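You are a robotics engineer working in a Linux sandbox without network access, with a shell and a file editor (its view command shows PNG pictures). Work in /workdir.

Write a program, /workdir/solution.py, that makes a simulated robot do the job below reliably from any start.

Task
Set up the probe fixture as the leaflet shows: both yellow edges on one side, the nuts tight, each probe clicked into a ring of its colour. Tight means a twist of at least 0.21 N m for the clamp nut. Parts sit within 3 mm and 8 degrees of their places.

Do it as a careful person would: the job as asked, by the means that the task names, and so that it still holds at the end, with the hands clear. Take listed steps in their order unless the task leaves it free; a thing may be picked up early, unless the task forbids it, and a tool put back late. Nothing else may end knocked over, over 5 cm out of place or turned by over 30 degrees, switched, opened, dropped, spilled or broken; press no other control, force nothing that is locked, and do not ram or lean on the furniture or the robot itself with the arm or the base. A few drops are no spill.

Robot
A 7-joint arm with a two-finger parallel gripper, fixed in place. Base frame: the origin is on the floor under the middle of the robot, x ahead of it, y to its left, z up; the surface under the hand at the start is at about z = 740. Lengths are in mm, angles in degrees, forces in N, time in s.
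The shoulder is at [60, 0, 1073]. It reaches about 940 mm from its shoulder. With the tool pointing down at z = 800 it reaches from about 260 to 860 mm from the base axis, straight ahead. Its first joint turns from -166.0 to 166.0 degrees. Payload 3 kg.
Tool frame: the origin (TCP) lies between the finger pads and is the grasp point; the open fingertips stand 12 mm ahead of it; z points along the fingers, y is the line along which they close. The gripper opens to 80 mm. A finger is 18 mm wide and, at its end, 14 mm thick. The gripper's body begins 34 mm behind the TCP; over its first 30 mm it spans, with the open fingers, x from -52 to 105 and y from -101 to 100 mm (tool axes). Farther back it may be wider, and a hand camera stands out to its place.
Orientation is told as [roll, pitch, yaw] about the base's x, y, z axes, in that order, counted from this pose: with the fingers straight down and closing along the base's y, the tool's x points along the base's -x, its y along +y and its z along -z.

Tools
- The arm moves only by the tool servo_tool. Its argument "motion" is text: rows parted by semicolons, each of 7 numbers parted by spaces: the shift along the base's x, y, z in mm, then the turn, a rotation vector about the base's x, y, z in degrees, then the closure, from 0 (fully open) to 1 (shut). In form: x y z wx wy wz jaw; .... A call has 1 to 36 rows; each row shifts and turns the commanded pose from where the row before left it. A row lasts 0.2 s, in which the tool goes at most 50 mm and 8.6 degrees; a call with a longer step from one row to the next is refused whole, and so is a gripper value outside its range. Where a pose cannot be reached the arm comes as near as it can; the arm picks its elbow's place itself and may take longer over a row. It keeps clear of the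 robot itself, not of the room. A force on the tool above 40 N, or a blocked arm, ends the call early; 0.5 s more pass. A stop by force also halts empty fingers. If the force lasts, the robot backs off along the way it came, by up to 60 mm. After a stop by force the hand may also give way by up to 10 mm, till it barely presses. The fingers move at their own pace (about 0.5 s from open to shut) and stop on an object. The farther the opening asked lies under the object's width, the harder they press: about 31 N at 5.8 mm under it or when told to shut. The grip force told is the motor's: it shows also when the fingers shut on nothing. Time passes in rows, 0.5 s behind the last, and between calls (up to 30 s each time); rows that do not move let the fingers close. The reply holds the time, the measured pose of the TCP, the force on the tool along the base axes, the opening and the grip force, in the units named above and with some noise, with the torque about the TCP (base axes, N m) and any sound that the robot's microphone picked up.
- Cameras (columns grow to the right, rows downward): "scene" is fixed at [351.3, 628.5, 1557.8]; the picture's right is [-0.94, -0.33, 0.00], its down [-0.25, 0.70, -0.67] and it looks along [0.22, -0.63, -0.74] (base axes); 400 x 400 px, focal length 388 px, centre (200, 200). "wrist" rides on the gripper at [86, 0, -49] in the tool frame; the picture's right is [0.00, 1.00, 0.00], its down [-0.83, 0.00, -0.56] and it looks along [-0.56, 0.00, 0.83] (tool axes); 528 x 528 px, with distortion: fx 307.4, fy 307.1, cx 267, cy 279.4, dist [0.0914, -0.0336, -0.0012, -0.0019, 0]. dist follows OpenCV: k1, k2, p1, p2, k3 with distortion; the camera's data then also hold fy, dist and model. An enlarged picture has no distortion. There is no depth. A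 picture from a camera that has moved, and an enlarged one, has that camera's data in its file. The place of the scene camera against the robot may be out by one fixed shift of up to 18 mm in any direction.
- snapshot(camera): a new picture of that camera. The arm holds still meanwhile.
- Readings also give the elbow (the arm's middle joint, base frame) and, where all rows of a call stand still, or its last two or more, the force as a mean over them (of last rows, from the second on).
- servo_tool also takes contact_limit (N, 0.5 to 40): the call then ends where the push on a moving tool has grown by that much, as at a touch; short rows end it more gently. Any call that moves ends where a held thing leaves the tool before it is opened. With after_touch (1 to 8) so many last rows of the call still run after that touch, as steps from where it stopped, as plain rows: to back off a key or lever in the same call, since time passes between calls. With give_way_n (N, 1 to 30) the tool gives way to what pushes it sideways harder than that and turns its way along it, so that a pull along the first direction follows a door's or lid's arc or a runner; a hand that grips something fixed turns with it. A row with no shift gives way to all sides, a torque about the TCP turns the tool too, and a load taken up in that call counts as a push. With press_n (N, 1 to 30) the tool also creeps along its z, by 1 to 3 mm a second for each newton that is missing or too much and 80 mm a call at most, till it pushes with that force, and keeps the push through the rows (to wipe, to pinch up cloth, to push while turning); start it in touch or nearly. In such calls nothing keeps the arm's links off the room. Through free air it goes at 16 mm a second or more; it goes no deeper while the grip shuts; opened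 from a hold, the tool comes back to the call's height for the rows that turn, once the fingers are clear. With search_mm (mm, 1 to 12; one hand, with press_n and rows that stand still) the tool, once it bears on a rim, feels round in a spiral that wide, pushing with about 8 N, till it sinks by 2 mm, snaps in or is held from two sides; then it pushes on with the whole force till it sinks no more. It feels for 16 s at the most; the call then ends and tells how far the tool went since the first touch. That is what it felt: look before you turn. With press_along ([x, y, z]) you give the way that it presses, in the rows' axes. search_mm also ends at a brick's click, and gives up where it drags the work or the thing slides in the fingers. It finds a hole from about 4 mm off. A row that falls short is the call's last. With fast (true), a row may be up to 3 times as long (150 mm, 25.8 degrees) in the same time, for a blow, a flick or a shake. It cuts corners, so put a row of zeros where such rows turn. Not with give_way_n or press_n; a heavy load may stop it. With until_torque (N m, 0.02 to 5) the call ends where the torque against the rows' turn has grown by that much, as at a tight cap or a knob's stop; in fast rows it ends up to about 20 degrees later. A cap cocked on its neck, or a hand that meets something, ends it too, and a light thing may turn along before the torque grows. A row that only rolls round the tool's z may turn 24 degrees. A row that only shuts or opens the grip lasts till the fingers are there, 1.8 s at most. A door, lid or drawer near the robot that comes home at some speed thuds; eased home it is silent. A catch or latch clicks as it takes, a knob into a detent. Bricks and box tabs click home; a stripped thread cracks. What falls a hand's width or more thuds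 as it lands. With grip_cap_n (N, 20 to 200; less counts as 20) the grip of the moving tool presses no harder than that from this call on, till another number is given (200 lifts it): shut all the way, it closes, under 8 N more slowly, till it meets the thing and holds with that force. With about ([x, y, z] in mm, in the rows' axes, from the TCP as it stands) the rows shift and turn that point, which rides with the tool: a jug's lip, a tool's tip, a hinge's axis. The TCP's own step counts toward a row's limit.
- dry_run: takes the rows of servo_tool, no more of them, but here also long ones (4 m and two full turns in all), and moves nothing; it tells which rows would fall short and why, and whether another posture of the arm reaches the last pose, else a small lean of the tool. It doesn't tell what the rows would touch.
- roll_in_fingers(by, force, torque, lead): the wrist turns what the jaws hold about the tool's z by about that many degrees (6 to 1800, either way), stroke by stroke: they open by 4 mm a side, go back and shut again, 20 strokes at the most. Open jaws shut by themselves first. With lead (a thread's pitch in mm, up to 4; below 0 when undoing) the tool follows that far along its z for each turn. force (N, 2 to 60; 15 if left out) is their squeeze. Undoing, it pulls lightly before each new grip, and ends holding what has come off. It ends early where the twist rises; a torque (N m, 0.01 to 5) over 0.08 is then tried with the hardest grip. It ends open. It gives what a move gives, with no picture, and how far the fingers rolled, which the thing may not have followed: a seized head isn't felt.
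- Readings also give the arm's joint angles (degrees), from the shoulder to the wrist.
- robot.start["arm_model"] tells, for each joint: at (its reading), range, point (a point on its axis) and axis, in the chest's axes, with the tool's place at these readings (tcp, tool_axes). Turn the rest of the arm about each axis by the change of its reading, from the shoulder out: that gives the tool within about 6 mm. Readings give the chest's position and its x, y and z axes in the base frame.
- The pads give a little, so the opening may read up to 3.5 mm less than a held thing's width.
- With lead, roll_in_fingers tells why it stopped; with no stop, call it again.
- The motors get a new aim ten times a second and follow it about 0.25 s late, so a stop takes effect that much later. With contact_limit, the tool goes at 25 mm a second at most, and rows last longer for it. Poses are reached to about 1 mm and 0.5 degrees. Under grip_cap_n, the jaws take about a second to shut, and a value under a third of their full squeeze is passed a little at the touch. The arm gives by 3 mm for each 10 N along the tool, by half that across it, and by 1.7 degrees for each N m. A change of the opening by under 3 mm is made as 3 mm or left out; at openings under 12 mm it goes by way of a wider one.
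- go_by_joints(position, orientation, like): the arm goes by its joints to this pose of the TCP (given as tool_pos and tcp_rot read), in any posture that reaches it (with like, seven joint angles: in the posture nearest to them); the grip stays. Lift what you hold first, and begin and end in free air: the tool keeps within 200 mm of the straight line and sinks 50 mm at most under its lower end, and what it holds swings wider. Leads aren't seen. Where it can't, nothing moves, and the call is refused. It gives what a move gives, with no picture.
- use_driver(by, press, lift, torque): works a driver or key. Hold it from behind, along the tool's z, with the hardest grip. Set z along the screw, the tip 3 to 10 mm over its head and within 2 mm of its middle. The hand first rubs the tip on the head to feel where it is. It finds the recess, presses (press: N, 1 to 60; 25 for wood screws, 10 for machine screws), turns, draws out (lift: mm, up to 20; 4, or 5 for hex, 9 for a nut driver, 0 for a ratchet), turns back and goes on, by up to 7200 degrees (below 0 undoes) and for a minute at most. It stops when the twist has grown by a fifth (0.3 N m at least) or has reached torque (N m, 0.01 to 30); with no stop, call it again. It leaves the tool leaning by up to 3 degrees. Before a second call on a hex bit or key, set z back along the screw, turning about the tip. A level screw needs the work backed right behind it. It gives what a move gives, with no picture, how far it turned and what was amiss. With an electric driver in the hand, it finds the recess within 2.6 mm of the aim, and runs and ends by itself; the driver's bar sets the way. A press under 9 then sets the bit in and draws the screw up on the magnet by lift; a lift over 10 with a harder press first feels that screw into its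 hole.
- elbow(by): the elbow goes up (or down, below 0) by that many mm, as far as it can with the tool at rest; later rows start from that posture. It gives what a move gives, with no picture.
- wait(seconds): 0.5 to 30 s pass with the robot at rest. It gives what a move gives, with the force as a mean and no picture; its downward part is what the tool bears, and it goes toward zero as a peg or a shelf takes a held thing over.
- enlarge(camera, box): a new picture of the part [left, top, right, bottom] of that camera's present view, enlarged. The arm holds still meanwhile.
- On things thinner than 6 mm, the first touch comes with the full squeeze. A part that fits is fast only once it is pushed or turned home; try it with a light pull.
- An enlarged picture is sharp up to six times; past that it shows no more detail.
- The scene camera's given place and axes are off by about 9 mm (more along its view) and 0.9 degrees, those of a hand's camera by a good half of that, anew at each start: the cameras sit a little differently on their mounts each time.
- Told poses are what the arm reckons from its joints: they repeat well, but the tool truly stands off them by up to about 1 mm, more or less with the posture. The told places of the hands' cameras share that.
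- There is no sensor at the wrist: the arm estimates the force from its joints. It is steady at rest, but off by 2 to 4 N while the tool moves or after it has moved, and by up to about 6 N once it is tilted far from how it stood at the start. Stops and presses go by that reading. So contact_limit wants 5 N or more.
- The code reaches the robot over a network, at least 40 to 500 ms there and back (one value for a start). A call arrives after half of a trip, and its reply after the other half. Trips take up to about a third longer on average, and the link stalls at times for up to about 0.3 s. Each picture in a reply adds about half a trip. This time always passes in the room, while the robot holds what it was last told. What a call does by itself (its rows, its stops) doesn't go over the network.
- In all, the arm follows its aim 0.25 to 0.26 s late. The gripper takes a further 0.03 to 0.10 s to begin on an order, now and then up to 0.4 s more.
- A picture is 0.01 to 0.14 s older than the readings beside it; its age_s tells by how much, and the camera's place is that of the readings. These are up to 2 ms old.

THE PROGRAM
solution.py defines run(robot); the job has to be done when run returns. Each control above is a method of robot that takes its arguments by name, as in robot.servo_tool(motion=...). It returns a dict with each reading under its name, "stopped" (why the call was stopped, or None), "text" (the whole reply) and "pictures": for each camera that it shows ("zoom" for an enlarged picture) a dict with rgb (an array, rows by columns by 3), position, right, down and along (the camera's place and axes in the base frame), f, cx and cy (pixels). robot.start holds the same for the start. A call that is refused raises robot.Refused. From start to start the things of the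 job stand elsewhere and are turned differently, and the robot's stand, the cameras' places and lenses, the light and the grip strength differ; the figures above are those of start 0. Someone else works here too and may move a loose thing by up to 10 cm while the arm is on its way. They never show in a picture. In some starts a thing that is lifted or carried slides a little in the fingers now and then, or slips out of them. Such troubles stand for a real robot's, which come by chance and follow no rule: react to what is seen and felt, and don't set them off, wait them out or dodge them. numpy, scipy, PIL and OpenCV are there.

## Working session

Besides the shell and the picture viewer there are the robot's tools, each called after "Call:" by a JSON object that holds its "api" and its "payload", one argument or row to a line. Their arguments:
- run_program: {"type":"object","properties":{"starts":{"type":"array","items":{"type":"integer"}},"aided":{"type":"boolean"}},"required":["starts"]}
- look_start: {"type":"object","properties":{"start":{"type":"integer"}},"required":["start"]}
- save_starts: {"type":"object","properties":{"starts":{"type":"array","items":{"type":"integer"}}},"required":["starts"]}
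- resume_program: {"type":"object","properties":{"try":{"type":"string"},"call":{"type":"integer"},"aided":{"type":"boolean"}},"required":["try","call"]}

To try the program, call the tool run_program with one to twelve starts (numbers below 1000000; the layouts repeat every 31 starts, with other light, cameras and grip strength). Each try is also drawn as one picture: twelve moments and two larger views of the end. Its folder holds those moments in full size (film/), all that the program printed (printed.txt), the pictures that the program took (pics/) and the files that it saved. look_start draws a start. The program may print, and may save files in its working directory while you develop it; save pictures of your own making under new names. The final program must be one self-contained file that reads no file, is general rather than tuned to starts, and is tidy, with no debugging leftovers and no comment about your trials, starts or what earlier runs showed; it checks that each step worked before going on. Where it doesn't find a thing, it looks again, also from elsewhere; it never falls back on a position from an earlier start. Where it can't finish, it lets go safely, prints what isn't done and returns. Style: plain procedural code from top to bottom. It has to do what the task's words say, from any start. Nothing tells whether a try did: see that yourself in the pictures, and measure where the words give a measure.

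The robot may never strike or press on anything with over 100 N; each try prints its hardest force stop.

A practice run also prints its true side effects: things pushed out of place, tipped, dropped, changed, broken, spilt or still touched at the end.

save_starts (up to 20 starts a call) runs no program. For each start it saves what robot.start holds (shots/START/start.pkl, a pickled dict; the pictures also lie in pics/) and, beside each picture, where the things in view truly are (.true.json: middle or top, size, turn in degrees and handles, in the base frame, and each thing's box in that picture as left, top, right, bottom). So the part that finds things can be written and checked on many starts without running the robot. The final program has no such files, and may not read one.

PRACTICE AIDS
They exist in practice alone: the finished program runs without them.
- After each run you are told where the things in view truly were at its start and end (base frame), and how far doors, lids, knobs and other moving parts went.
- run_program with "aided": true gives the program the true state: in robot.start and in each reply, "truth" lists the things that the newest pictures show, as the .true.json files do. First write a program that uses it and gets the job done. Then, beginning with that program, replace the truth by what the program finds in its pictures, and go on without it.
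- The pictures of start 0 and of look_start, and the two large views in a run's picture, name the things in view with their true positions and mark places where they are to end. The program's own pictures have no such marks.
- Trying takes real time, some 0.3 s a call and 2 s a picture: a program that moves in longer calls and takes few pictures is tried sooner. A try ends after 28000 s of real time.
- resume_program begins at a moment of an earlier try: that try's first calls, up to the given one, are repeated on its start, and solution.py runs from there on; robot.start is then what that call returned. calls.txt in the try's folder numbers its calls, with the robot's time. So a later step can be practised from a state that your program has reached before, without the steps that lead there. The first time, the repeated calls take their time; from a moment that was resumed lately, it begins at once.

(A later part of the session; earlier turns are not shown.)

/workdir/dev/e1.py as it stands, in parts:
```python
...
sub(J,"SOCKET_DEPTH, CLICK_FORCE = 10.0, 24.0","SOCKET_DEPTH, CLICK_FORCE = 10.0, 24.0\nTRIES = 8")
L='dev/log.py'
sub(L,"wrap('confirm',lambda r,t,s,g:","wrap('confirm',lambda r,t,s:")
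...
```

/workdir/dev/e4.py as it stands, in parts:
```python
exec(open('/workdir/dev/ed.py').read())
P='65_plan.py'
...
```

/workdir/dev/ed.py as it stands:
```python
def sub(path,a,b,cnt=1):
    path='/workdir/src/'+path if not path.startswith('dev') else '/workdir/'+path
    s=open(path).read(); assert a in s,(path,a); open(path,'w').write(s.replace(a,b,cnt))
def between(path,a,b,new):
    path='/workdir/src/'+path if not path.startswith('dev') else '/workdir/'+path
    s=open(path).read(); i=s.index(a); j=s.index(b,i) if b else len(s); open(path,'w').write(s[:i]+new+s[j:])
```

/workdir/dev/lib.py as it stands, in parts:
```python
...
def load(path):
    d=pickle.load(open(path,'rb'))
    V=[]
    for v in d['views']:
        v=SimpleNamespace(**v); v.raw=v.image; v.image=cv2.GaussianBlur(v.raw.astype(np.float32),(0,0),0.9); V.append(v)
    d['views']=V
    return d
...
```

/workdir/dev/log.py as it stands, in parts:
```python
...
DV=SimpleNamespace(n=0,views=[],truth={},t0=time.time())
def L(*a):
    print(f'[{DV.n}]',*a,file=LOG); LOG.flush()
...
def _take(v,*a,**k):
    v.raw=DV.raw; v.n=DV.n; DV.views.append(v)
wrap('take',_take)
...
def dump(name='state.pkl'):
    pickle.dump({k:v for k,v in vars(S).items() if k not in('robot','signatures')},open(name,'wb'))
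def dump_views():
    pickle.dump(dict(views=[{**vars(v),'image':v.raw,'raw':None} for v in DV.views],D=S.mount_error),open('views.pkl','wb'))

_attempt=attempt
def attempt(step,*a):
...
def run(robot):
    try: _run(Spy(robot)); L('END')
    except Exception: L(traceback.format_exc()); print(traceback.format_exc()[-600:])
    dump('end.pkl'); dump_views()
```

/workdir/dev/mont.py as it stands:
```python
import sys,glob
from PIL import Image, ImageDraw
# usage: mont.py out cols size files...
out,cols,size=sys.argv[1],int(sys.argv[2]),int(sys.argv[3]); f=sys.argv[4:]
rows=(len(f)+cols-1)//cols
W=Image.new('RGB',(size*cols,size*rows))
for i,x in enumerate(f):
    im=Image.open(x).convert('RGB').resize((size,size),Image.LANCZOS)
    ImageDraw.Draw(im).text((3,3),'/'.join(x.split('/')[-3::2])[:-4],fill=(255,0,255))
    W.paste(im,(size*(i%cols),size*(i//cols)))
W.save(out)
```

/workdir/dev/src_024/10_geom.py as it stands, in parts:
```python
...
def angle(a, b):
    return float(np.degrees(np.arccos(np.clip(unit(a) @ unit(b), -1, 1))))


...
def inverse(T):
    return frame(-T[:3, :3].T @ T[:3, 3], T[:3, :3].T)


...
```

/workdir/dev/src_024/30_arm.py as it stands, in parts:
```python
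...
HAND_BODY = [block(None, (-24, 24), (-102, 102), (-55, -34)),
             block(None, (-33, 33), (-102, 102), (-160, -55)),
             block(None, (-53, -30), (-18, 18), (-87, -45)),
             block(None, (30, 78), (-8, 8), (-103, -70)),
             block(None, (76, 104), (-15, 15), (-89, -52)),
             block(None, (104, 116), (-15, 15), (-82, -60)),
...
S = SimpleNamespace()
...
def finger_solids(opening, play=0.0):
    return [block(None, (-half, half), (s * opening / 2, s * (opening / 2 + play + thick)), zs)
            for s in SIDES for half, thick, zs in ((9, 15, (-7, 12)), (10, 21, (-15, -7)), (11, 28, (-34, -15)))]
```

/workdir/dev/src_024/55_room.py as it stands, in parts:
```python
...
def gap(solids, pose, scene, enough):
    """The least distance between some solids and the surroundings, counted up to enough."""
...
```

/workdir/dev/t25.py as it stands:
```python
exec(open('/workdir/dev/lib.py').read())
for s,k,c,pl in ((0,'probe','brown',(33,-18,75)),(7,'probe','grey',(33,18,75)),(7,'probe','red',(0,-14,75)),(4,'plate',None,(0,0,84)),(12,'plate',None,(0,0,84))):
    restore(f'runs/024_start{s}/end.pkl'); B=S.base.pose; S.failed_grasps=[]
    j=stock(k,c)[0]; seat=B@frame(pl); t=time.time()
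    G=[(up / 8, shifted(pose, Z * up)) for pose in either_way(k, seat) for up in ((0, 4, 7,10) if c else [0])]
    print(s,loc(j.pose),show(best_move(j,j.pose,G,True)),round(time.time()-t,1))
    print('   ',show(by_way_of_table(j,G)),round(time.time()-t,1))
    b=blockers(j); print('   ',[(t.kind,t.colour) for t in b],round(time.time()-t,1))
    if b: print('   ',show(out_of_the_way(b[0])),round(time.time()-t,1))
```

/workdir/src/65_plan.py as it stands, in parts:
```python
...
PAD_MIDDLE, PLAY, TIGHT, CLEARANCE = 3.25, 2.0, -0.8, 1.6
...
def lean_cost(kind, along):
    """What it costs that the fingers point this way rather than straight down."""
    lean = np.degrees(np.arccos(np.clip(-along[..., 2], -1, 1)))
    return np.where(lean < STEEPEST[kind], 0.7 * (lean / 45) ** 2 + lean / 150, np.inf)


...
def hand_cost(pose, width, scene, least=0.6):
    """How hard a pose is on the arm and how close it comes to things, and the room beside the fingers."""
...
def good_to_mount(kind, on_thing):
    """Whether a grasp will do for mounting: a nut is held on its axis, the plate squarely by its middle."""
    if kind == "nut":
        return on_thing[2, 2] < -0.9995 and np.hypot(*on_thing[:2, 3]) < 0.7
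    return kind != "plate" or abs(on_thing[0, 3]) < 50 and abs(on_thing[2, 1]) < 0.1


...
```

Call:
{"api": "run_program", "payload": {
  "starts": [0,21,7,4,12,1,3,19,22,23],
  "aided": true
}}

```text
start 0: the simulator could not run this start; take another

start 21: the program ran to its end; ended at 2271 s after 814 calls; force stops 0; side effects: none; picture: runs/025_start21/film.png
truly, at the start (base frame, mm): nest jaw middle [496.0, 482.0, 754.0], turned -131.0 degrees; spacer tube middle [843.0, 322.0, 748.0], turned -83.0 degrees; nest jaw middle [511.0, 356.0, 757.0], turned -53.0 degrees; spacer tube middle [697.0, 437.0, 783.0], turned -64.0 degrees; master unit middle [637.0, 291.0, 777.0], turned -58.0 degrees; probe plate middle [755.0, 385.0, 765.0], turned -90.0 degrees; clamp nut middle [758.0, -222.0, 756.0], turned 1.0 degrees; clamp nut middle [745.0, -366.0, 751.0], turned 173.0 degrees; brown probe middle [675.0, -210.0, 754.0], turned 88.0 degrees; black probe middle [532.0, -67.0, 746.0], turned -93.0 degrees; grey probe middle [611.0, -235.0, 754.0], turned 4.0 degrees; brown probe middle [559.0, -328.0, 754.0], turned 70.0 degrees; black probe middle [719.0, -146.0, 754.0], turned -8.0 degrees; grey probe middle [630.0, -347.0, 754.0], turned -67.0 degrees; red probe middle [609.0, -270.0, 754.0], turned 138.0 degrees; blue probe middle [637.0, -290.0, 754.0], turned 55.0 degrees
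truly, at the end (base frame, mm): nest jaw middle [620.0, 27.0, 764.0], turned -90.0 degrees; spacer tube middle [620.0, 161.0, 789.0], turned -113.0 degrees; nest jaw middle [619.0, 123.0, 764.0], turned 90.0 degrees; spacer tube middle [620.0, -11.0, 789.0], turned 63.0 degrees; master unit middle [620.0, 74.0, 783.0], turned -90.0 degrees; probe plate middle [620.0, 76.0, 829.0], turned -90.0 degrees; clamp nut middle [620.0, 161.0, 842.0], turned 27.0 degrees; clamp nut middle [619.0, -11.0, 842.0], turned 118.0 degrees; brown probe middle [602.0, 43.0, 837.0], turned -164.0 degrees; black probe middle [620.0, 109.0, 837.0], turned -105.0 degrees; grey probe middle [638.0, 109.0, 837.0], turned 15.0 degrees; brown probe middle [602.0, 109.0, 837.0], turned -104.0 degrees; black probe middle [620.0, 43.0, 837.0], turned -135.0 degrees; grey probe middle [638.0, 43.0, 837.0], turned 90.0 degrees; red probe middle [606.0, 76.0, 837.0], turned 15.0 degrees; blue probe middle [634.0, 76.0, 837.0], turned -14.0 degrees

start 7: the program did not end by itself; ended at 2148 s after 789 calls; force stops 0; side effects: none; picture: runs/025_start7/film.png
truly, at the start (base frame, mm): nest jaw middle [534.0, 334.0, 758.0], turned 74.0 degrees; spacer tube middle [639.0, 451.0, 748.0], turned -4.0 degrees; nest jaw middle [504.0, 242.0, 755.0], turned 30.0 degrees; spacer tube middle [693.0, 204.0, 783.0], turned 175.0 degrees; master unit middle [615.0, 213.0, 777.0], turned -2.0 degrees; probe plate middle [755.0, 285.0, 765.0], turned -90.0 degrees; clamp nut middle [693.0, -272.0, 756.0], turned -80.0 degrees; clamp nut middle [783.0, -353.0, 756.0], turned -82.0 degrees; brown probe middle [610.0, -413.0, 754.0], turned 51.0 degrees; black probe middle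 [481.0, -198.0, 746.0], turned 12.0 degrees; grey probe middle [604.0, -301.0, 754.0], turned -10.0 degrees; brown probe middle [650.0, -430.0, 754.0], turned 109.0 degrees; grey probe middle [570.0, -346.0, 754.0], turned 73.0 degrees; red probe middle [541.0, -365.0, 754.0], turned 98.0 degrees; blue probe middle [607.0, -363.0, 754.0], turned -30.0 degrees; fixture base middle [620.0, -25.0, 794.0], turned -90.0 degrees
truly, at the end (base frame, mm): nest jaw middle [621.0, -73.0, 764.0], turned -91.0 degrees; spacer tube middle [620.0, -111.0, 789.0], turned -113.0 degrees; nest jaw middle [621.0, 23.0, 764.0], turned 90.0 degrees; spacer tube middle [620.0, 61.0, 789.0], turned -156.0 degrees; master unit middle [621.0, -26.0, 783.0], turned -90.0 degrees; probe plate middle [620.0, -25.0, 829.0], turned -90.0 degrees; clamp nut middle [620.0, -111.0, 842.0], turned -74.0 degrees; clamp nut middle [620.0, 61.0, 842.0], turned -13.0 degrees; brown probe middle [602.0, 8.0, 837.0], turned -120.0 degrees; black probe middle [620.0, -58.0, 837.0], turned -146.0 degrees; grey probe middle [638.0, 8.0, 837.0], turned -45.0 degrees; brown probe middle [602.0, -58.0, 837.0], turned -136.0 degrees; black probe middle [620.0, 8.0, 837.0], turned -121.0 degrees; grey probe middle [638.0, -58.0, 837.0], turned -44.0 degrees; red probe middle [542.0, -367.0, 754.0], turned 97.0 degrees; blue probe middle [634.0, -25.0, 837.0], turned -14.0 degrees

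start 4: the program ran to its end; ended at 1938 s after 755 calls; force stops 0; side effects: none; picture: runs/025_start4/film.png
truly, at the start (base frame, mm): nest jaw middle [110.0, 774.0, 758.0], turned -46.0 degrees; spacer tube middle [204.0, 852.0, 783.0], turned -119.0 degrees; nest jaw middle [159.0, 727.0, 758.0], turned -40.0 degrees; spacer tube middle [357.0, 721.0, 775.0], turned 46.0 degrees; master unit middle [268.0, 674.0, 777.0], turned -70.0 degrees; probe plate middle [286.0, 847.0, 765.0], turned -43.0 degrees; clamp nut middle [787.0, 400.0, 756.0], turned 74.0 degrees; clamp nut middle [674.0, 444.0, 756.0], turned -151.0 degrees; brown probe middle [660.0, 355.0, 754.0], turned 17.0 degrees; black probe middle [451.0, 375.0, 746.0], turned 121.0 degrees; grey probe middle [622.0, 310.0, 754.0], turned 86.0 degrees; brown probe middle [638.0, 210.0, 754.0], turned 13.0 degrees; black probe middle [754.0, 279.0, 754.0], turned 30.0 degrees; grey probe middle [619.0, 246.0, 754.0], turned 139.0 degrees; red probe middle [659.0, 269.0, 754.0], turned 64.0 degrees; blue probe middle [699.0, 312.0, 754.0], turned 87.0 degrees
truly, at the end (base frame, mm): nest jaw middle [454.0, 493.0, 764.0], turned -45.0 degrees; spacer tube middle [480.0, 465.0, 789.0], turned -66.0 degrees; nest jaw middle [387.0, 561.0, 764.0], turned 135.0 degrees; spacer tube middle [359.0, 587.0, 789.0], turned 90.0 degrees; master unit middle [420.0, 527.0, 783.0], turned -45.0 degrees; probe plate middle [420.0, 527.0, 829.0], turned -45.0 degrees; clamp nut middle [360.0, 587.0, 842.0], turned -30.0 degrees; clamp nut middle [481.0, 466.0, 842.0], turned -70.0 degrees; brown probe middle [431.0, 491.0, 837.0], turned -75.0 degrees; black probe middle [443.0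, 504.0, 837.0], turned -136.0 degrees; grey probe middle [410.0, 563.0, 837.0], turned 1.0 degrees; brown probe middle [384.0, 538.0, 837.0], turned -101.0 degrees; black probe middle [397.0, 550.0, 837.0], turned -75.0 degrees; grey probe middle [456.0, 516.0, 837.0], turned -15.0 degrees; red probe middle [410.0, 517.0, 837.0], turned -120.0 degrees; blue probe middle [430.0, 537.0, 837.0], turned -15.0 degrees

start 12: the simulator could not run this start; take another

start 1: the simulator could not run this start; take another

start 3: the program ran to its end; ended at 2050 s after 801 calls; force stops 0; side effects: none; picture: runs/025_start3/film.png
truly, at the start (base frame, mm): nest jaw middle [576.0, 419.0, 758.0], turned -90.0 degrees; spacer tube middle [767.0, 81.0, 775.0], turned -127.0 degrees; nest jaw middle [499.0, 300.0, 755.0], turned 140.0 degrees; spacer tube middle [663.0, 417.0, 783.0], turned -106.0 degrees; master unit middle [640.0, 248.0, 777.0], turned -35.0 degrees; probe plate middle [752.0, 348.0, 765.0], turned -87.0 degrees; clamp nut middle [721.0, -156.0, 749.0], turned -80.0 degrees; clamp nut middle [749.0, -247.0, 756.0], turned 131.0 degrees; brown probe middle [573.0, -275.0, 754.0], turned 53.0 degrees; black probe middle [462.0, -131.0, 746.0], turned 159.0 degrees; grey probe middle [637.0, -271.0, 754.0], turned 66.0 degrees; brown probe middle [620.0, -302.0, 754.0], turned 121.0 degrees; black probe middle [683.0, -232.0, 754.0], turned 98.0 degrees; grey probe middle [497.0, -388.0, 746.0], turned 158.0 degrees; red probe middle [597.0, -358.0, 754.0], turned 1.0 degrees; blue probe middle [645.0, -337.0, 754.0], turned 124.0 degrees
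truly, at the end (base frame, mm): nest jaw middle [620.0, 73.0, 764.0], turned 90.0 degrees; spacer tube middle [619.0, 111.0, 789.0], turned -6.0 degrees; nest jaw middle [620.0, -22.0, 764.0], turned -90.0 degrees; spacer tube middle [620.0, -62.0, 789.0], turned -67.0 degrees; master unit middle [620.0, 26.0, 783.0], turned -90.0 degrees; probe plate middle [620.0, 25.0, 829.0], turned -90.0 degrees; clamp nut middle [620.0, -61.0, 842.0], turned 65.0 degrees; clamp nut middle [620.0, 111.0, 842.0], turned 179.0 degrees; brown probe middle [602.0, -8.0, 838.0], turned -151.0 degrees; black probe middle [620.0, 58.0, 837.0], turned -89.0 degrees; grey probe middle [638.0, 58.0, 837.0], turned -30.0 degrees; brown probe middle [602.0, 58.0, 837.0], turned -120.0 degrees; black probe middle [620.0, -8.0, 837.0], turned -149.0 degrees; grey probe middle [638.0, -8.0, 837.0], turned -74.0 degrees; red probe middle [606.0, 25.0, 837.0], turned -15.0 degrees; blue probe middle [634.0, 25.0, 837.0], turned 15.0 degrees

start 19: the program ran to its end; ended at 2164 s after 817 calls; force stops 0; side effects: none; picture: runs/025_start19/film.png
truly, at the start (base frame, mm): nest jaw middle [51.0, 705.0, 754.0], turned -116.0 degrees; nest jaw middle [174.0, 691.0, 758.0], turned 13.0 degrees; spacer tube middle [89.0, 788.0, 783.0], turned -112.0 degrees; master unit middle [293.0, 665.0, 776.0], turned -53.0 degrees; probe plate middle [280.0, 847.0, 765.0], turned -42.0 degrees; clamp nut middle [762.0, 305.0, 756.0], turned 177.0 degrees; clamp nut middle [787.0, 360.0, 756.0], turned -124.0 degrees; brown probe middle [672.0, 349.0, 754.0], turned 114.0 degrees; black probe middle [454.0, 337.0, 746.0], turned 92.0 degrees; grey probe middle [696.0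, 269.0, 754.0], turned 130.0 degrees; brown probe middle [687.0, 229.0, 754.0], turned -147.0 degrees; black probe middle [653.0, 380.0, 754.0], turned 131.0 degrees; grey probe middle [644.0, 249.0, 754.0], turned 126.0 degrees; red probe middle [642.0, 313.0, 754.0], turned -8.0 degrees; blue probe middle [594.0, 249.0, 754.0], turned 162.0 degrees; fixture base middle [421.0, 527.0, 794.0], turned -45.0 degrees
truly, at the end (base frame, mm): nest jaw middle [454.0, 492.0, 764.0], turned -45.0 degrees; spacer tube middle [360.0, 587.0, 789.0], turned 159.0 degrees; nest jaw middle [387.0, 560.0, 764.0], turned 135.0 degrees; spacer tube middle [482.0, 465.0, 789.0], turned 67.0 degrees; master unit middle [420.0, 526.0, 783.0], turned -45.0 degrees; probe plate middle [421.0, 526.0, 829.0], turned -45.0 degrees; clamp nut middle [482.0, 466.0, 842.0], turned -101.0 degrees; clamp nut middle [360.0, 587.0, 842.0], turned -105.0 degrees; brown probe middle [385.0, 537.0, 837.0], turned -106.0 degrees; black probe middle [445.0, 503.0, 837.0], turned -85.0 degrees; grey probe middle [411.0, 562.0, 837.0], turned 0.0 degrees; brown probe middle [432.0, 490.0, 837.0], turned -105.0 degrees; black probe middle [398.0, 549.0, 837.0], turned -75.0 degrees; grey probe middle [457.0, 515.0, 837.0], turned 15.0 degrees; red probe middle [411.0, 516.0, 837.0], turned -150.0 degrees; blue probe middle [431.0, 536.0, 837.0], turned -43.0 degrees

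start 22: the simulator could not run this start; take another

start 23: the simulator could not run this start; take another
```

```bash
cd /workdir; ls -d runs/025*; for s in 0 21 7 4 12 1 3 19 22 23; do d=runs/025_start$s; echo "== $s $(ls $d 2>/dev/null| wc -l)"; tail -n 3 $d/log.txt 2>/dev/null| cut -c1-200; tail -n 5 $d/printed.txt 2>/dev/null | cut -c1-300; done; df -h /workdir /tmp; free -m; du -sh runs
```

```text
runs/025_start0
runs/025_start1
runs/025_start12
runs/025_start19
runs/025_start21
runs/025_start22
runs/025_start23
runs/025_start3
runs/025_start4
runs/025_start7
== 0 91
[345] == done nut
[351]  board [-0.2  0.8  0. ] 0.94
[351] examine probe grey True 0.8 [412.6 -15.2  13.6] z[-1.    0.02  0.  ] yaw14.6
== 21 205
[813]  confirmed probe [ -0. -14.  75.] z[0. 0. 1.] yaw0.6 cpu 466 real 4238 t 2268.0
[813] == done red
[814] END
== 7 197
[785]  fit confirm probe 0.59 d [-0.    0.22 -0.56] w [-0.4 -0.1  0. ]
[785]  confirmed probe [-0. 14. 75.] z[0. 0. 1.] yaw0.4 cpu 471 real 3898 t 2141.8
[785] == done blue
== 4 191
[754]  confirmed probe [ -0. -14.  75.] z[0. 0. 1.] yaw0.3 cpu 592 real 4090 t 1935.6
[754] == done red
[755] END
== 12 31
[87] examine tube None False 0.72 [-357.8  -96.4   14.6] z[1.   0.05 0.02] yaw97.1
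[93] examine tube None False 0.72 [-340.2  -95.2   14.3] z[1.   0.04 0.03] yaw98.9
[99] examine tube None False 0.79 [-386.7  -99.7   19.8] z[ 0.99  0.08 -0.08] yaw63.5
== 1 164
[762]  fit measure_grip probe 0.79 d [0.27 0.02 0.51] w [-0.  -0.3  0.1]
[762]  fit measure_grip probe 0.79 d [0.27 0.02 0.51] w [-0.  -0.3  0.1]
[763]    servo_tool {'contact_limit': 8} z 752.8 F [-0.8, 2.0, 0.8] w 10.8 
== 3 192
[800]  confirmed probe [  0. -14.  75.] z[0. 0. 1.] yaw-0.8 cpu 410 real 3827 t 2047.9
[800] == done red
[801] END
== 19 204
[816]  confirmed probe [  0. -14.  75.] z[0. 0. 1.] yaw-0.0 cpu 496 real 4146 t 2160.5
[816] == done red
[817] END
== 22 86
[328] == done nut
[334]  board [-0.8 -0.9  0. ] 0.98
[334] examine probe grey True 0.84 [422.5  13.5  14. ] z[-0.69 -0.73  0.  ] yaw18.0
== 23 88
[340] == done grey
[346]  board [0.  0.8 0. ] 0.98
[346] examine probe black True 0.85 [168.9 112.3   6.2] z[-0.11 -0.99  0.  ] yaw-5.2
Filesystem      Size  Used Avail Use% Mounted on
/dev/vda        252G  5.6G   76G   7% /
/dev/vda        252G  5.6G   76G   7% /
               total        used        free      shared  buff/cache   available
Mem:            3984         379        3140          13         698        3605
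Swap:              0           0           0
4.2G	runs
```

```bash
cd /workdir && python - <<'E'
exec(open('/workdir/dev/ed.py').read())
sub('dev/log.py',"v.raw=DV.raw; v.n=DV.n; DV.views.append(v)","v.raw=DV.raw; v.n=DV.n; DV.views=DV.views[-2:]+[v]\n    pickle.dump({**vars(v),'image':cv2.imencode('.png',v.raw)[1],'raw':None},open(f'v{v.n:04d}.pkl','wb'))")
sub('dev/log.py',"dump('end.pkl'); dump_views()","dump('end.pkl'); import resource; L('memory',resource.getrusage(resource.RUSAGE_SELF).ru_maxrss//1000)")
between('dev/log.py','def dump_views','_attempt=','')
open('/workdir/dev/lib.py','a').write('''
def vw(run,n):
    v=SimpleNamespace(**pickle.load(open(f'/workdir/runs/{run}/v{n:04d}.pkl','rb'))); v.raw=cv2.imdecode(v.image,1); v.image=cv2.GaussianBlur(v.raw.astype(np.float32),(0,0),0.9); return v
''')
E
cat > dev/tr.sh <<'E'
for d in runs/$1_start*; do echo "== $d: $(grep -c '== done' $d/log.txt) steps, $(tail -n 1 $d/log.txt | cut -c1-60) $(cat $d/printed.txt)"; grep -E "TROUBLE|sink False|examine .* False|Traceback|Error|left the tool|thud" $d/log.txt | sed -E 's/ hand \[.*//; s/; the commanded.*//; s/ z\[.*//' | cut -c1-130; done
E
cat > dev/f.sh <<'E'
awk -F'[][]' -v a=$2 -v b=$3 '$2>=a && $2<=b' runs/$1/log.txt | sed -E 's/: the force on the tool changed.*/ TOUCH/; s/; the commanded pose.*//' | cut -c1-${4:-220}
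E
bash dev/tr.sh 025
```

```text
== runs/025_start0: 9 steps, [351] examine probe grey True 0.8 [412.6 -15.2  13.6] z[-1.  
[57]  sink False left 9.9 off [-0.14 -0.95]
[157] examine tube None False 0.79 [-370.8  -83.5   11.7]
== runs/025_start1: 12 steps, [763]    servo_tool {'contact_limit': 8} z 752.8 F [-0.8, 2. 
[129]  sink False left 94.2 off [ 0.3  -0.01]
[136]  sink False left 94.1 off [-0.41 -0.37]
[139]  sink False left 93.9 off [ 0.59 -0.17]
[144]  sink False left 94.0 off [0.34 0.43]
[147]  sink False left 93.9 off [0.14 0.03]
[177]  sink False left 94.8 off [-0.05 -0.3 ]
[187]  sink False left 95.0 off [0.72 0.13]
[191]  sink False left 95.0 off [ 0.02 -0.37]
[194]  sink False left 95.0 off [-0.03 -0.57]
[199]  sink False left 94.9 off [ 0.47 -0.17]
[203]  sink False left 95.0 off [-0.08 -0.17]
[207]  sink False left 97.1 off [0.47 0.73]
[213]  sink False left 96.9 off [ 0.17 -0.37]
[220]  sink False left 94.5 off [ 0.13 -0.11]
[258]  sink False left 24.9 off [ 0.17 -0.15]
[265]  sink False left 24.8 off [ 0.08 -0.06]
[268]  sink False left 24.6 off [0.38 0.24]
[274]  sink False left 24.9 off [0.33 0.04]
[280]  sink False left 21.4 off [-0.27 -0.36]
[328]    servo_tool {} z 898.9 F [-1.5, 0.0, -1.3] w 0.0 heard: thud | stopped in row 4: the held thing left the tool
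[328] TROUBLE in travel the arm did not get to its pose
[387] examine nut None False 0.65 [  70.5 -135.3   30.2]
[396] TROUBLE in fetch the nut does not lie as it was put down
[415]    servo_tool {} z 784.3 F [-1.9, 2.1, 0.3] w 0.0 stopped in row 3: the held thing left the tool
[415] TROUBLE in pick the fingers did not keep the nut
[473]  sink False left 6.6 off [0.25 0.2 ]
[480]  sink False left 6.9 off [-0.05  0.05]
[483]  sink False left 6.9 off [ 0.65 -0.05]
[489]  sink False left 7.1 off [ 0.3  -0.15]
[536]  sink False left 8.1 off [ 0.27 -0.21]
[639]  sink False left 9.1 off [ 0.19 -0.41]
[649]  sink False left 9.3 off [0.16 0.7 ]
[653]  sink False left 9.2 off [0.16 0.2 ]
[656]  sink False left 9.2 off [-0.29 -0.3 ]
[659]  sink False left 9.4 off [ 0.21 -0.1 ]
[662]  sink False left 9.1 off [-0.04  0.1 ]
[667]  sink False left 9.2 off [-0.09 -0.1 ]
[670]  sink False left 9.1 off [-0.09  0.8 ]
[677]  sink False left 8.8 off [-0.15  0.58]
[680]  sink False left 8.9 off [ 0.35 -0.42]
== runs/025_start12: 2 steps, [99] examine tube None False 0.79 [-386.7  -99.7   19.8] z[  
[42] TROUBLE in fetch the hand cannot get at the jaw
[87] examine tube None False 0.72 [-357.8  -96.4   14.6]
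[93] examine tube None False 0.72 [-340.2  -95.2   14.3]
[99] examine tube None False 0.79 [-386.7  -99.7   19.8]
== runs/025_start19: 17 steps, [817] END 
[76]    servo_tool {} z 901.7 F [0.4, 1.4, -0.3] w 0.0 stopped in row 4: the held thing left the tool
[76] TROUBLE in travel the arm did not get to its pose
[211]    servo_tool {} z 940.1 F [1.6, 1.9, -0.1] w 0.0 stopped in row 4: the held thing left the tool
[211] TROUBLE in travel the arm did not get to its pose
== runs/025_start21: 17 steps, [814] END 
[46]    servo_tool {} z 899.7 F [1.2, 0.2, 2.2] w 0.0 heard: thud | stopped in row 8: the held thing left the tool
[46] TROUBLE in travel the arm did not get to its pose
[184]  sink False left 92.9 off [ 1.27 -0.24]
[464]    servo_tool {} z 839.1 F [0.7, 0.7, 2.4] w 0.0 stopped in row 11: the held thing left the tool
[464] TROUBLE in travel the arm did not get to its pose
== runs/025_start22: 9 steps, [334] examine probe grey True 0.84 [422.5  13.5  14. ] z[-0. 
== runs/025_start23: 10 steps, [346] examine probe black True 0.85 [168.9 112.3   6.2] z[-0 
[234]  sink False left 7.2 off [ 1.11 -0.25]
== runs/025_start3: 17 steps, [801] END 
[77] TROUBLE in pick the jaw is no longer where it was
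[87] examine jaw None False 0.89 [-281.6 -123.2    4.8]
[292]  sink False left 6.0 off [1.38 0.28]
[364]  sink False left 8.7 off [-0.12  0.23]
[572]  sink False left 9.2 off [ 0.02 -1.02]
[579]  sink False left 9.3 off [0.05 0.21]
[582]  sink False left 9.3 off [-0.05  0.11]
[588]  sink False left 9.4 off [ 0.4  -0.19]
[594]  sink False left 9.4 off [ 0.3  -0.39]
[766]  sink False left 8.4 off [-0.03  0.1 ]
[773]  sink False left 8.1 off [0.13 0.11]
[777]  sink False left 8.0 off [0.23 0.51]
[780]  sink False left 8.3 off [0.78 0.01]
== runs/025_start4: 17 steps, [755] END 
[39]    servo_tool {} z 805.4 F [-0.4, 0.0, 0.2] w 0.0 stopped in row 1: the held thing left the tool
[39] TROUBLE in travel the arm did not get to its pose
[70]    servo_tool {} z 899.8 F [-0.1, 1.6, -1.0] w 0.0 stopped in row 6: the held thing left the tool
[70] TROUBLE in travel the arm did not get to its pose
== runs/025_start7: 16 steps, [785] == done blue 
[45] TROUBLE in pick the jaw is no longer where it was
[55] examine jaw None False 0.87 [-270.4 -108.8    5.7]
[195] examine tube None False 0.66 [-501.7   19.8    8.1]
[566] examine probe grey False 0.52 [321.7 -50.6  12.2]
[572] examine probe grey False 0.46 [ 173.7 -134.8    5.9]
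[578] examine probe grey False 0.43 [353.3 -85.5  14.2]
[599] TROUBLE in pick the fingers met something beside the probe
```

```bash
cd /workdir && bash dev/f.sh 025_start1 0 17; bash dev/f.sh 025_start1 115 160 | grep -v servo_tool;  bash dev/f.sh 025_start1 168 232 | grep -v servo_tool; bash dev/f.sh 025_start1 630 700 | grep -v servo_tool
```

```text
[15] calibrate [618.1 -76.  738.7] -90.78 [ 3.9 -1.9  1.8]
[15] leaflet [-47.3 219.6   5.4] z[ 0.   -0.87  0.49] yaw0.1
[116] examine tube None True 0.56 [-506.9 -138.1    9. ] z[ 0.61  0.8  -0.  ] yaw142.5
[116] pick tube cost 2.98 w 18 spare 9 hand [-504.7 -135.2   16.5] z[ 0.43  0.56 -0.71] yaw52.7 ->  [-80.8   5.3  80.3] z[-0.49 -0.51 -0.71] yaw45.6
[119]  fit pick tube 0.91 d [-1.03 -0.5   0.  ] w [0. 0. 0.]
[120]  settle [-0.03 -0.03  0.25] [ 0.14 -0.28  0.07]
[123]  picked w 16.2 F [1.7, 2.1, -0.8] 28.3
[126]  fit measure_grip tube 1.0 d [0.04 0.11 0.13] w [-0.2 -0.1  0. ]
[126]  guide base [0. 0. 0.] 0.0
[127]  settle [ 0.1   0.09 -0.51] [-0.12  0.3   0.02]
[129]  sink False left 94.2 off [ 0.3  -0.01]
[133]  fit measure_grip tube 1.0 d [-0.07  0.13  0.05] w [-0.3 -0.3  0.1]
[133]  guide base [0. 0. 0.] 0.0
[134]  settle [ 0.29  0.13 -0.39] [-0.08  0.1   0.2 ]
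[136]  sink False left 94.1 off [-0.41 -0.37]
[137]  settle [ 0.19  0.33 -0.49] [0.21 0.39 0.1 ]
[139]  sink False left 93.9 off [ 0.59 -0.17]
[142]  settle [-0.36 -0.17  0.31] [ 0.04 -0.29  0.15]
[144]  sink False left 94.0 off [0.34 0.43]
[145]  settle [ 0.04 -0.27 -0.29] [-0.2   0.08  0.07]
[147]  sink False left 93.9 off [0.14 0.03]
[148]  settle [ 0.09 -0.17 -0.59] [ 0.3  -0.12  0.17]
[150]  sink True left 0.2 off [-0.31  0.13]
[150]  inserted, left 0.21
[156]  fit follow_fixture base 0.71 d [-2.65 -0.98  0.02] w [ 0.   0.  -0.2]
[156]  fit confirm tube 0.73 d [-0.12  0.2   1.27] w [-0.   0.3  0. ]
[156]  fit confirm tube 0.73 d [-0.12  0.01 -2.3 ] w [0.1 0.3 0. ]
[156]  fit confirm tube 0.49 d [-0.09 -0.05 -1.61] w [-1.3  0.3  0. ]
[156]  fit confirm tube 0.51 d [-0.08  0.12  0.21] w [-0.2  0.3  0. ]
[156]  confirmed tube [-86.   0.  84.] z[ 0. -0. -1.] yaw45.8 cpu 61 real 423 t 265.8
[156] == done tube
[170]  picked w 16.6 F [-0.4, 0.5, -0.4] 27.7
[173]  fit measure_grip tube 0.98 d [-1.32  0.15  0.51] w [-0.3 -1.  -0. ]
[173]  guide base [-0.39  0.16 -0.08] 0.35
[175]  settle [-0.05 -0.2  -0.27] [-0.18  0.06 -0.3 ]
[177]  sink False left 94.8 off [-0.05 -0.3 ]
[181]  fit measure_grip tube 0.99 d [-0.35  0.04  0.17] w [0.1 0.1 0. ]
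[181]  guide base [ 0.1  -0.    0.01] 0.27
[185]  settle [-0.38  0.03  0.79] [ 0.1  -0.04  0.  ]
[187]  sink False left 95.0 off [0.72 0.13]
[189]  settle [ 0.12  0.33 -0.21] [-0.39  0.24  0.01]
[191]  sink False left 95.0 off [ 0.02 -0.37]
[192]  settle [-0.13  0.33 -0.31] [ 0.1  -0.04  0.  ]
[194]  sink False left 95.0 off [-0.03 -0.57]
[197]  settle [-0.13  0.33 -0.11] [ 0.1  -0.04  0.  ]
[199]  sink False left 94.9 off [ 0.47 -0.17]
[201]  settle [-0.08  0.13  0.69] [0.17 0.08 0.11]
[203]  sink False left 95.0 off [-0.08 -0.17]
[205]  settle [0.27 0.03 0.59] [-0.14  0.1   0.21]
[207]  sink False left 97.1 off [0.47 0.73]
[211]  settle [ 0.37 -0.47  0.39] [-0.27  0.17  0.11]
[213]  sink False left 96.9 off [ 0.17 -0.37]
[217]  fit measure_grip tube 0.77 d [ 0.29  0.01 -0.04] w [0.  1.8 0. ]
[217]  fit measure_grip tube 1.0 d [-0.21  0.01 -1.32] w [ 0.1  0.2 -0. ]
[217]  guide base [-0.34  0.05 -0.05] 0.32
[218]  settle [ 0.13 -0.01 -0.22] [-0.02  0.08 -0.01]
[220]  sink False left 94.5 off [ 0.13 -0.11]
[224]  settle [-0.67  0.09  0.18] [-0.09 -0.05 -0.01]
[228]  sink True left 0.5 off [1.03 0.79]
[228]  inserted, left 0.49
[632]  picked w 10.8 F [1.9, 1.4, 0.4] 28.2
[635]  fit measure_grip probe 0.9 d [0.02 0.15 0.12] w [-0.5 -3.4  0.1]
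[635]  guide plate [0.14 0.19 0.54] 0.67
[637]  settle [ 0.39  0.09 -0.11] [-0.08  0.08 -0.22]
[639]  sink False left 9.1 off [ 0.19 -0.41]
[643]  fit measure_grip probe 0.95 d [-0.17  0.12  0.05] w [-0.4 -1.5  0.1]
[643]  guide plate [0.14 0.4  0.66] 0.64
[647]  settle [ 0.06  0.8  -0.04] [0.02 0.09 0.4 ]
[649]  sink False left 9.3 off [0.16 0.7 ]
[651]  settle [-0.04 -0.1   0.36] [-0.29 -0.37 -0.05]
[653]  sink False left 9.2 off [0.16 0.2 ]
[654]  settle [ 0.11  0.2  -0.34] [-0.03  0.46 -0.  ]
[656]  sink False left 9.2 off [-0.29 -0.3 ]
[657]  settle [ 0.01 -0.1  -0.54] [-0.09 -0.02 -0.03]
[659]  sink False left 9.4 off [ 0.21 -0.1 ]
[660]  settle [-0.04 -0.1  -0.44] [-0.11  0.1   0.04]
[662]  sink False left 9.1 off [-0.04  0.1 ]
[665]  settle [ 0.01 -0.2  -0.14] [-0.18  0.17  0.04]
[667]  sink False left 9.2 off [-0.09 -0.1 ]
[668]  settle [-0.19 -0.1  -0.34] [ 0.28 -0.07  0.07]
[670]  sink False left 9.1 off [-0.09  0.8 ]
[674]  fit measure_grip probe 0.92 d [-0.1   0.08 -0.04] w [-0.3 -0.2  0.1]
[674]  guide plate [0.19 0.26 0.62] 0.6
[675]  settle [0.15 0.28 0.71] [-0.33  0.07 -0.  ]
[677]  sink False left 8.8 off [-0.15  0.58]
[678]  settle [ 0.35 -0.12  0.21] [-0.33  0.07  0.1 ]
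[680]  sink False left 8.9 off [ 0.35 -0.42]
[684]  settle [ 0.   -0.06  0.31] [-0.29  0.25  0.03]
[687]  sink True left -2.3 off [0.   0.74]
[687]  inserted, left -1.64
[695]  fit follow_fixture plate 0.97 d [-0.13  1.78  0.09] w [0.  0.  0.4]
[695]  fit confirm probe 0.85 d [ 0.29 -0.22  0.09] w [0.3 0.6 0. ]
[695]  fit confirm probe 0.84 d [ 0.16 -0.39 -3.51] w [0.4 0.5 0. ]
[695]  fit confirm probe 0.44 d [ 0.35 -0.18  1.2 ] w [-0.6  0.5  0. ]
[695]  fit confirm probe 0.41 d [ 0.3  -0.28 -1.8 ] w [-0.1 -0.   0. ]
[695]  confirmed probe [-33.   0.  75.] z[0. 0. 1.] yaw1.1 cpu 281 real 2634 t 1438.7
[695] == done black
```

```bash
cd /workdir && python dev/mont.py /tmp/m.png 3 520 $(ls runs/025_start1/o12*insert.jpg runs/025_start1/o17*insert.jpg runs/025_start1/o25*insert.jpg runs/025_start1/o63*insert.jpg runs/025_start3/o56*insert.jpg runs/025_start3/o76*insert.jpg | head -6); bash dev/f.sh 025_start3 560 610 | grep -v servo_tool;
```

```text
[560]  fit pick probe 0.96 d [-0.86 -0.47 -0.  ] w [-0.  -0.  -0.5]
[562]  settle [-0.24  0.09 -0.38] [ 0.14 -0.22 -0.03]
[565]  picked w 10.7 F [-0.1, -2.1, 0.4] 29.2
[568]  fit measure_grip probe 0.97 d [ 0.37 -0.01  0.01] w [-0.   0.5  0. ]
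[568]  guide plate [ 0.2  -0.77 -0.46] 0.86
[570]  settle [ 0.22  0.08 -0.22] [-0.23  0.07  0.03]
[572]  sink False left 9.2 off [ 0.02 -1.02]
[576]  fit measure_grip probe 0.97 d [ 0.13 -0.04 -0.12] w [ 0.1  0.3 -0. ]
[576]  guide plate [ 0.21 -0.65 -0.29] 0.87
[577]  settle [-0.05  0.01  0.66] [-0.02  0.18  0.04]
[579]  sink False left 9.3 off [0.05 0.21]
[580]  settle [ 0.15 -0.09 -0.24] [-0.    0.06  0.07]
[582]  sink False left 9.3 off [-0.05  0.11]
[586]  settle [-0.6   0.21  0.26] [ 0.39  0.16 -0.47]
[588]  sink False left 9.4 off [ 0.4  -0.19]
[592]  settle [ 0.5  -0.79  0.26] [ 0.23 -0.27  0.1 ]
[594]  sink False left 9.4 off [ 0.3  -0.39]
[598]  settle [-0.05  1.01 -0.44] [-0.08 -0.16 -0.04]
[600]  sink True left -2.1 off [ 0.05 -0.89]
[600]  inserted, left -2.44
[608]  fit follow_fixture plate 0.97 d [-0.32 -0.87  0.37] w [ 0.   0.  -0.2]
[608]  fit confirm probe 0.86 d [ 0.08 -0.06  0.44] w [ 0.1 -0.1 -0. ]
[608]  fit confirm probe 0.88 d [-0.04 -0.24 -3.1 ] w [ 0.3 -0.2 -0. ]
[608]  fit confirm probe 0.62 d [-0.01 -0.2  -2.95] w [-0.1  0.1  0. ]
[608]  fit confirm probe 0.43 d [ 0.04 -0.04 -0.55] w [-0.4  0.1 -0. ]
[608]  confirmed probe [33. -0. 75.] z[0. 0. 1.] yaw-0.7 cpu 285 real 2628 t 1453.7
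[608] == done black
```

View /tmp/m.png

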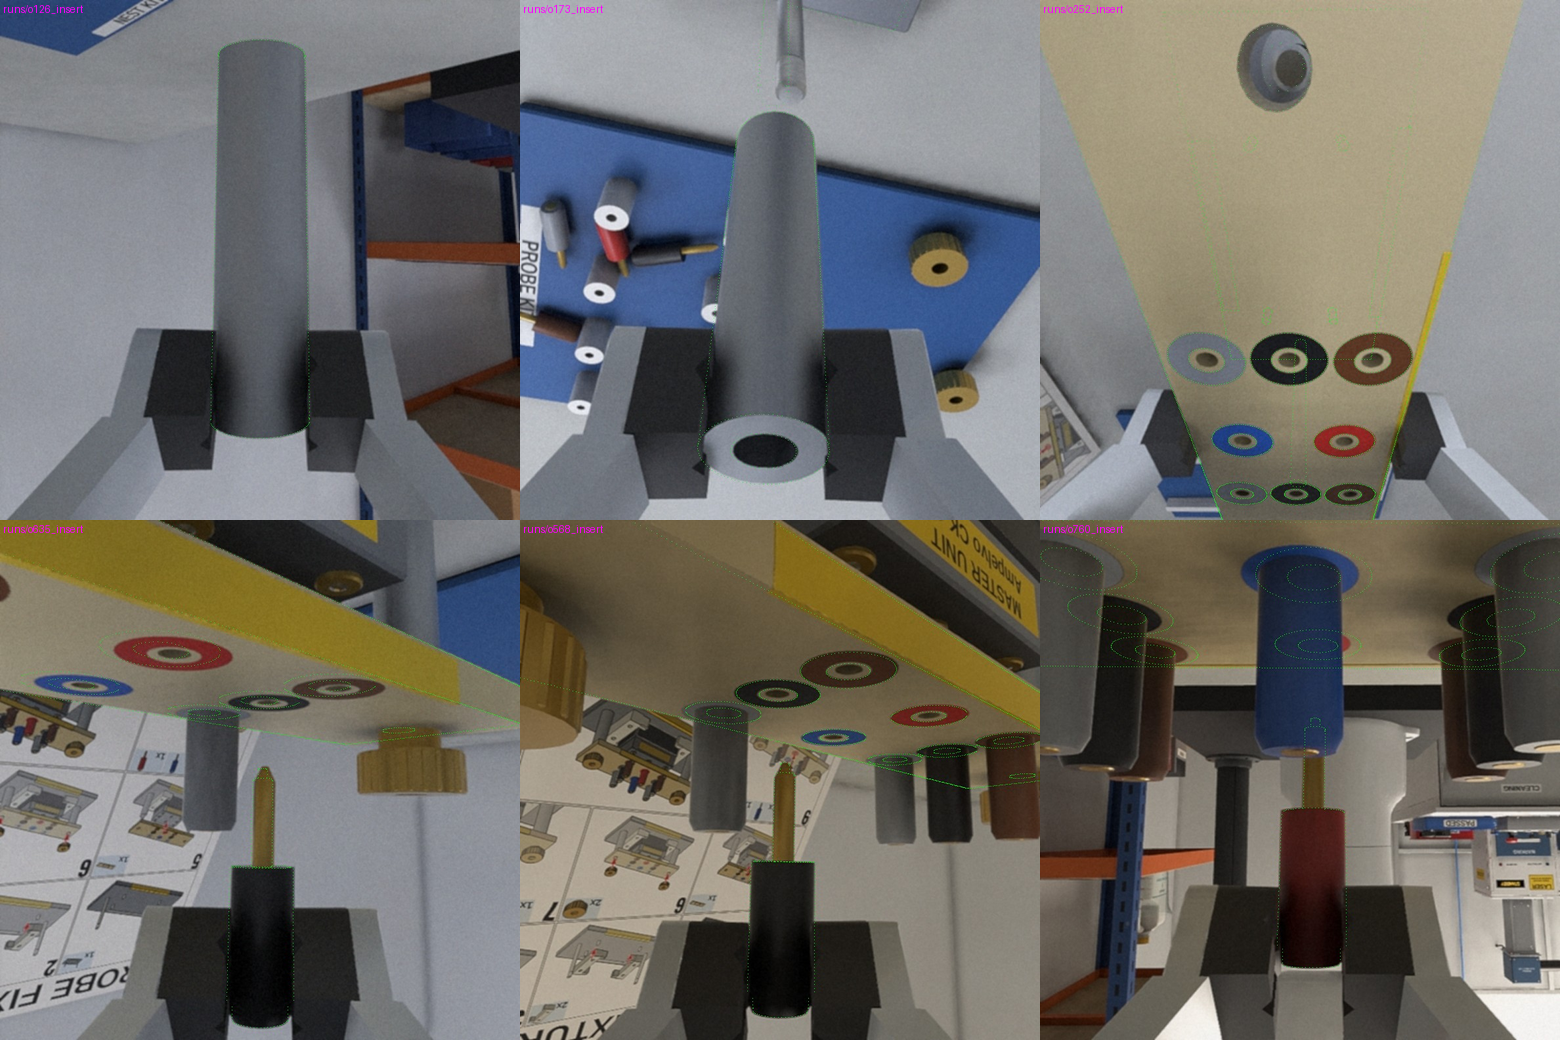

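```bash
cd /workdir && for s in 0 21 7 4 12 1 3 19 22 23; do d=runs/025_start$s; echo "$s first $(stat -c %y $d/o018_survey.jpg | cut -c12-19) last $(stat -c %y $(ls $d/o*.jpg | tail -1) | cut -c12-19) log $(stat -c %y $d/log.txt | cut -c12-19) $(ls $d | grep -v -E 'jpg|pkl' | tr '\n' ' ')"; done; grep -h confirmed runs/025_start0/log.txt | sed 's/.*cpu/cpu/' | tr '\n' ';'; ls runs/025_start3/pics | head -5
```

```text
0 first 16:47:58 last 17:08:19 log 17:08:19 log.txt pics printed.txt solution.py 
21 first 16:47:59 last 17:57:46 log 17:57:47 calls.txt film film.png log.txt pics printed.txt solution.py 
7 first 16:47:59 last 17:52:06 log 17:52:06 calls.txt film film.png log.txt pics printed.txt solution.py 
4 first 16:49:39 last 17:56:29 log 17:56:30 calls.txt film film.png log.txt pics printed.txt solution.py 
12 first 16:49:02 last 17:06:49 log 17:06:49 log.txt pics printed.txt solution.py 
1 first 16:47:52 last 17:39:08 log 17:39:45 log.txt pics printed.txt solution.py 
3 first 16:49:38 last 17:52:09 log 17:52:10 calls.txt film film.png log.txt pics printed.txt solution.py 
19 first 16:49:01 last 17:56:49 log 17:56:50 calls.txt film film.png log.txt pics printed.txt solution.py 
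22 first  last 17:08:26 log 17:08:25 log.txt pics printed.txt solution.py 
23 first 16:49:00 last 17:09:03 log 17:09:02 log.txt pics printed.txt solution.py 
cpu 57 real 323 t 149.2;cpu 60 real 369 t 189.2;cpu 62 real 407 t 229.3;cpu 89 real 537 t 289.9;cpu 107 real 649 t 353.7;cpu 109 real 701 t 395.8;cpu 111 real 947 t 604.6;cpu 128 real 1263 t 884.5;000_scene.json
000_scene.png
000_wrist.json
000_wrist.png
003_zoom.jsonstat: cannot statx 'runs/025_start22/o018_survey.jpg': No such file or directory
```

```bash
cd /workdir && cat > /tmp/e.py <<'E'
exec(open('/workdir/dev/ed.py').read())
P='65_plan.py'
between(P,'        here, spare = hand_cost(at, width, scene, TIGHT)\n','        for k in np.argsort','''        on_thing = inverse(source) @ at
        totals = cost + extras + lean_cost(thing.kind, ends[:, :3, :3] @ on_thing[:3, 2])
        if totals.min(initial=np.inf) >= best.cost or to_mount and not good_to_mount(thing.kind, on_thing):
            continue
        here, spare = hand_cost(at, width, scene, TIGHT)
        if np.isinf(here) or gap(HAND_BODY + finger_solids(width + 2 * PLAY), on_thing, own, 2) < 1.5:
            continue
        totals += here + 2 * sum(np.linalg.norm(at[:3, 3] - failed[:3, 3]) < 10 and abs(at[:3, 1] @ failed[:3, 1]) > 0.9
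                                 and angle(at[:3, 2], failed[:3, 2]) < 15 for failed in S.failed_grasps)
''')
E
python /tmp/e.py; python dev/t25.py
```

```text
0 [308.  -32.6  13.9] z[-0.84  0.54  0.  ] yaw-122 (inf, False) 0.1
    (np.float64(7.08), (45, np.float64(3.4), '[288.8 -20.8  22.8] z[ 0.07  0.11 -0.99] yaw-123', '[  74.6 -131.4   14.6] z[-0.07 -0.11 -0.99] yaw60')) 3.1
    [('probe', 'blue')] 3.4
    (np.float64(2.44), (4, np.float64(6.6), '[262.  -69.9  21.7] z[-0.   -0.01 -1.  ] yaw-96', '[  95.6 -150.6   13.4] z[-0.  0. -1.] yaw-45')) 3.7
7 [315.  -70.2  13.4] z[0.3  0.95 0.  ] yaw177 (inf, False) 0.1
    (np.float64(10.37), (4, np.float64(-0.1), '[314.2 -72.7  22.7] z[-0.04 -0.12 -0.99] yaw73', '[  64.1 -107.7   15.1] z[-0.07  0.11 -0.99] yaw-60')) 3.0
    [('probe', 'red'), ('probe', 'blue'), ('probe', 'brown')] 3.9
    (np.float64(0.91), (12, np.float64(2.7), '[340.4 -78.8  21.7] z[-0.    0.01 -1.  ] yaw-82', '[  80.  -143.    14.2] z[-0.  0. -1.] yaw-90')) 4.1
7 [343.2 -99.5  13.1] z[-0.14  0.99  0.01] yaw6 (inf, False) 0.1
    (np.float64(4.58), (12, np.float64(4.1), '[340.3 -77.9  23.5] z[ 0.03 -0.25 -0.97] yaw-82', '[  73.8 -131.5   16. ] z[-0.22  0.13 -0.97] yaw150')) 2.7
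    [('probe', 'grey'), ('probe', 'blue')] 2.8
    (np.float64(6.29), (4, np.float64(-0.1), '[314.2 -72.7  22.7] z[-0.04 -0.12 -0.99] yaw-107', '[  80.2 -166.6   15.1] z[ 0.   -0.13 -0.99] yaw-90')) 3.3
4 [-319.7  135.3   20.3] z[-0. -0.  1.] yaw2 (inf, False) 0.3
    (np.float64(10.84), (57, 9, '[-229.7  136.6   33.7] z[-0.01  0.28 -0.96] yaw2', '[ -25.8 -281.3   25.4] z[ 0.27 -0.07 -0.96] yaw-105')) 3.1
    [] 3.4
12 [-324.6  134.4   19.7] z[ 0. -0.  1.] yaw3 (inf, False) 0.3
    (np.float64(10.24), (57, 9, '[-233.4  138.2   32. ] z[-0.39  0.14 -0.91] yaw7', '[  88.4 -172.6   24.7] z[-0.41  0.06 -0.91] yaw19')) 3.2
    [] 3.4
```

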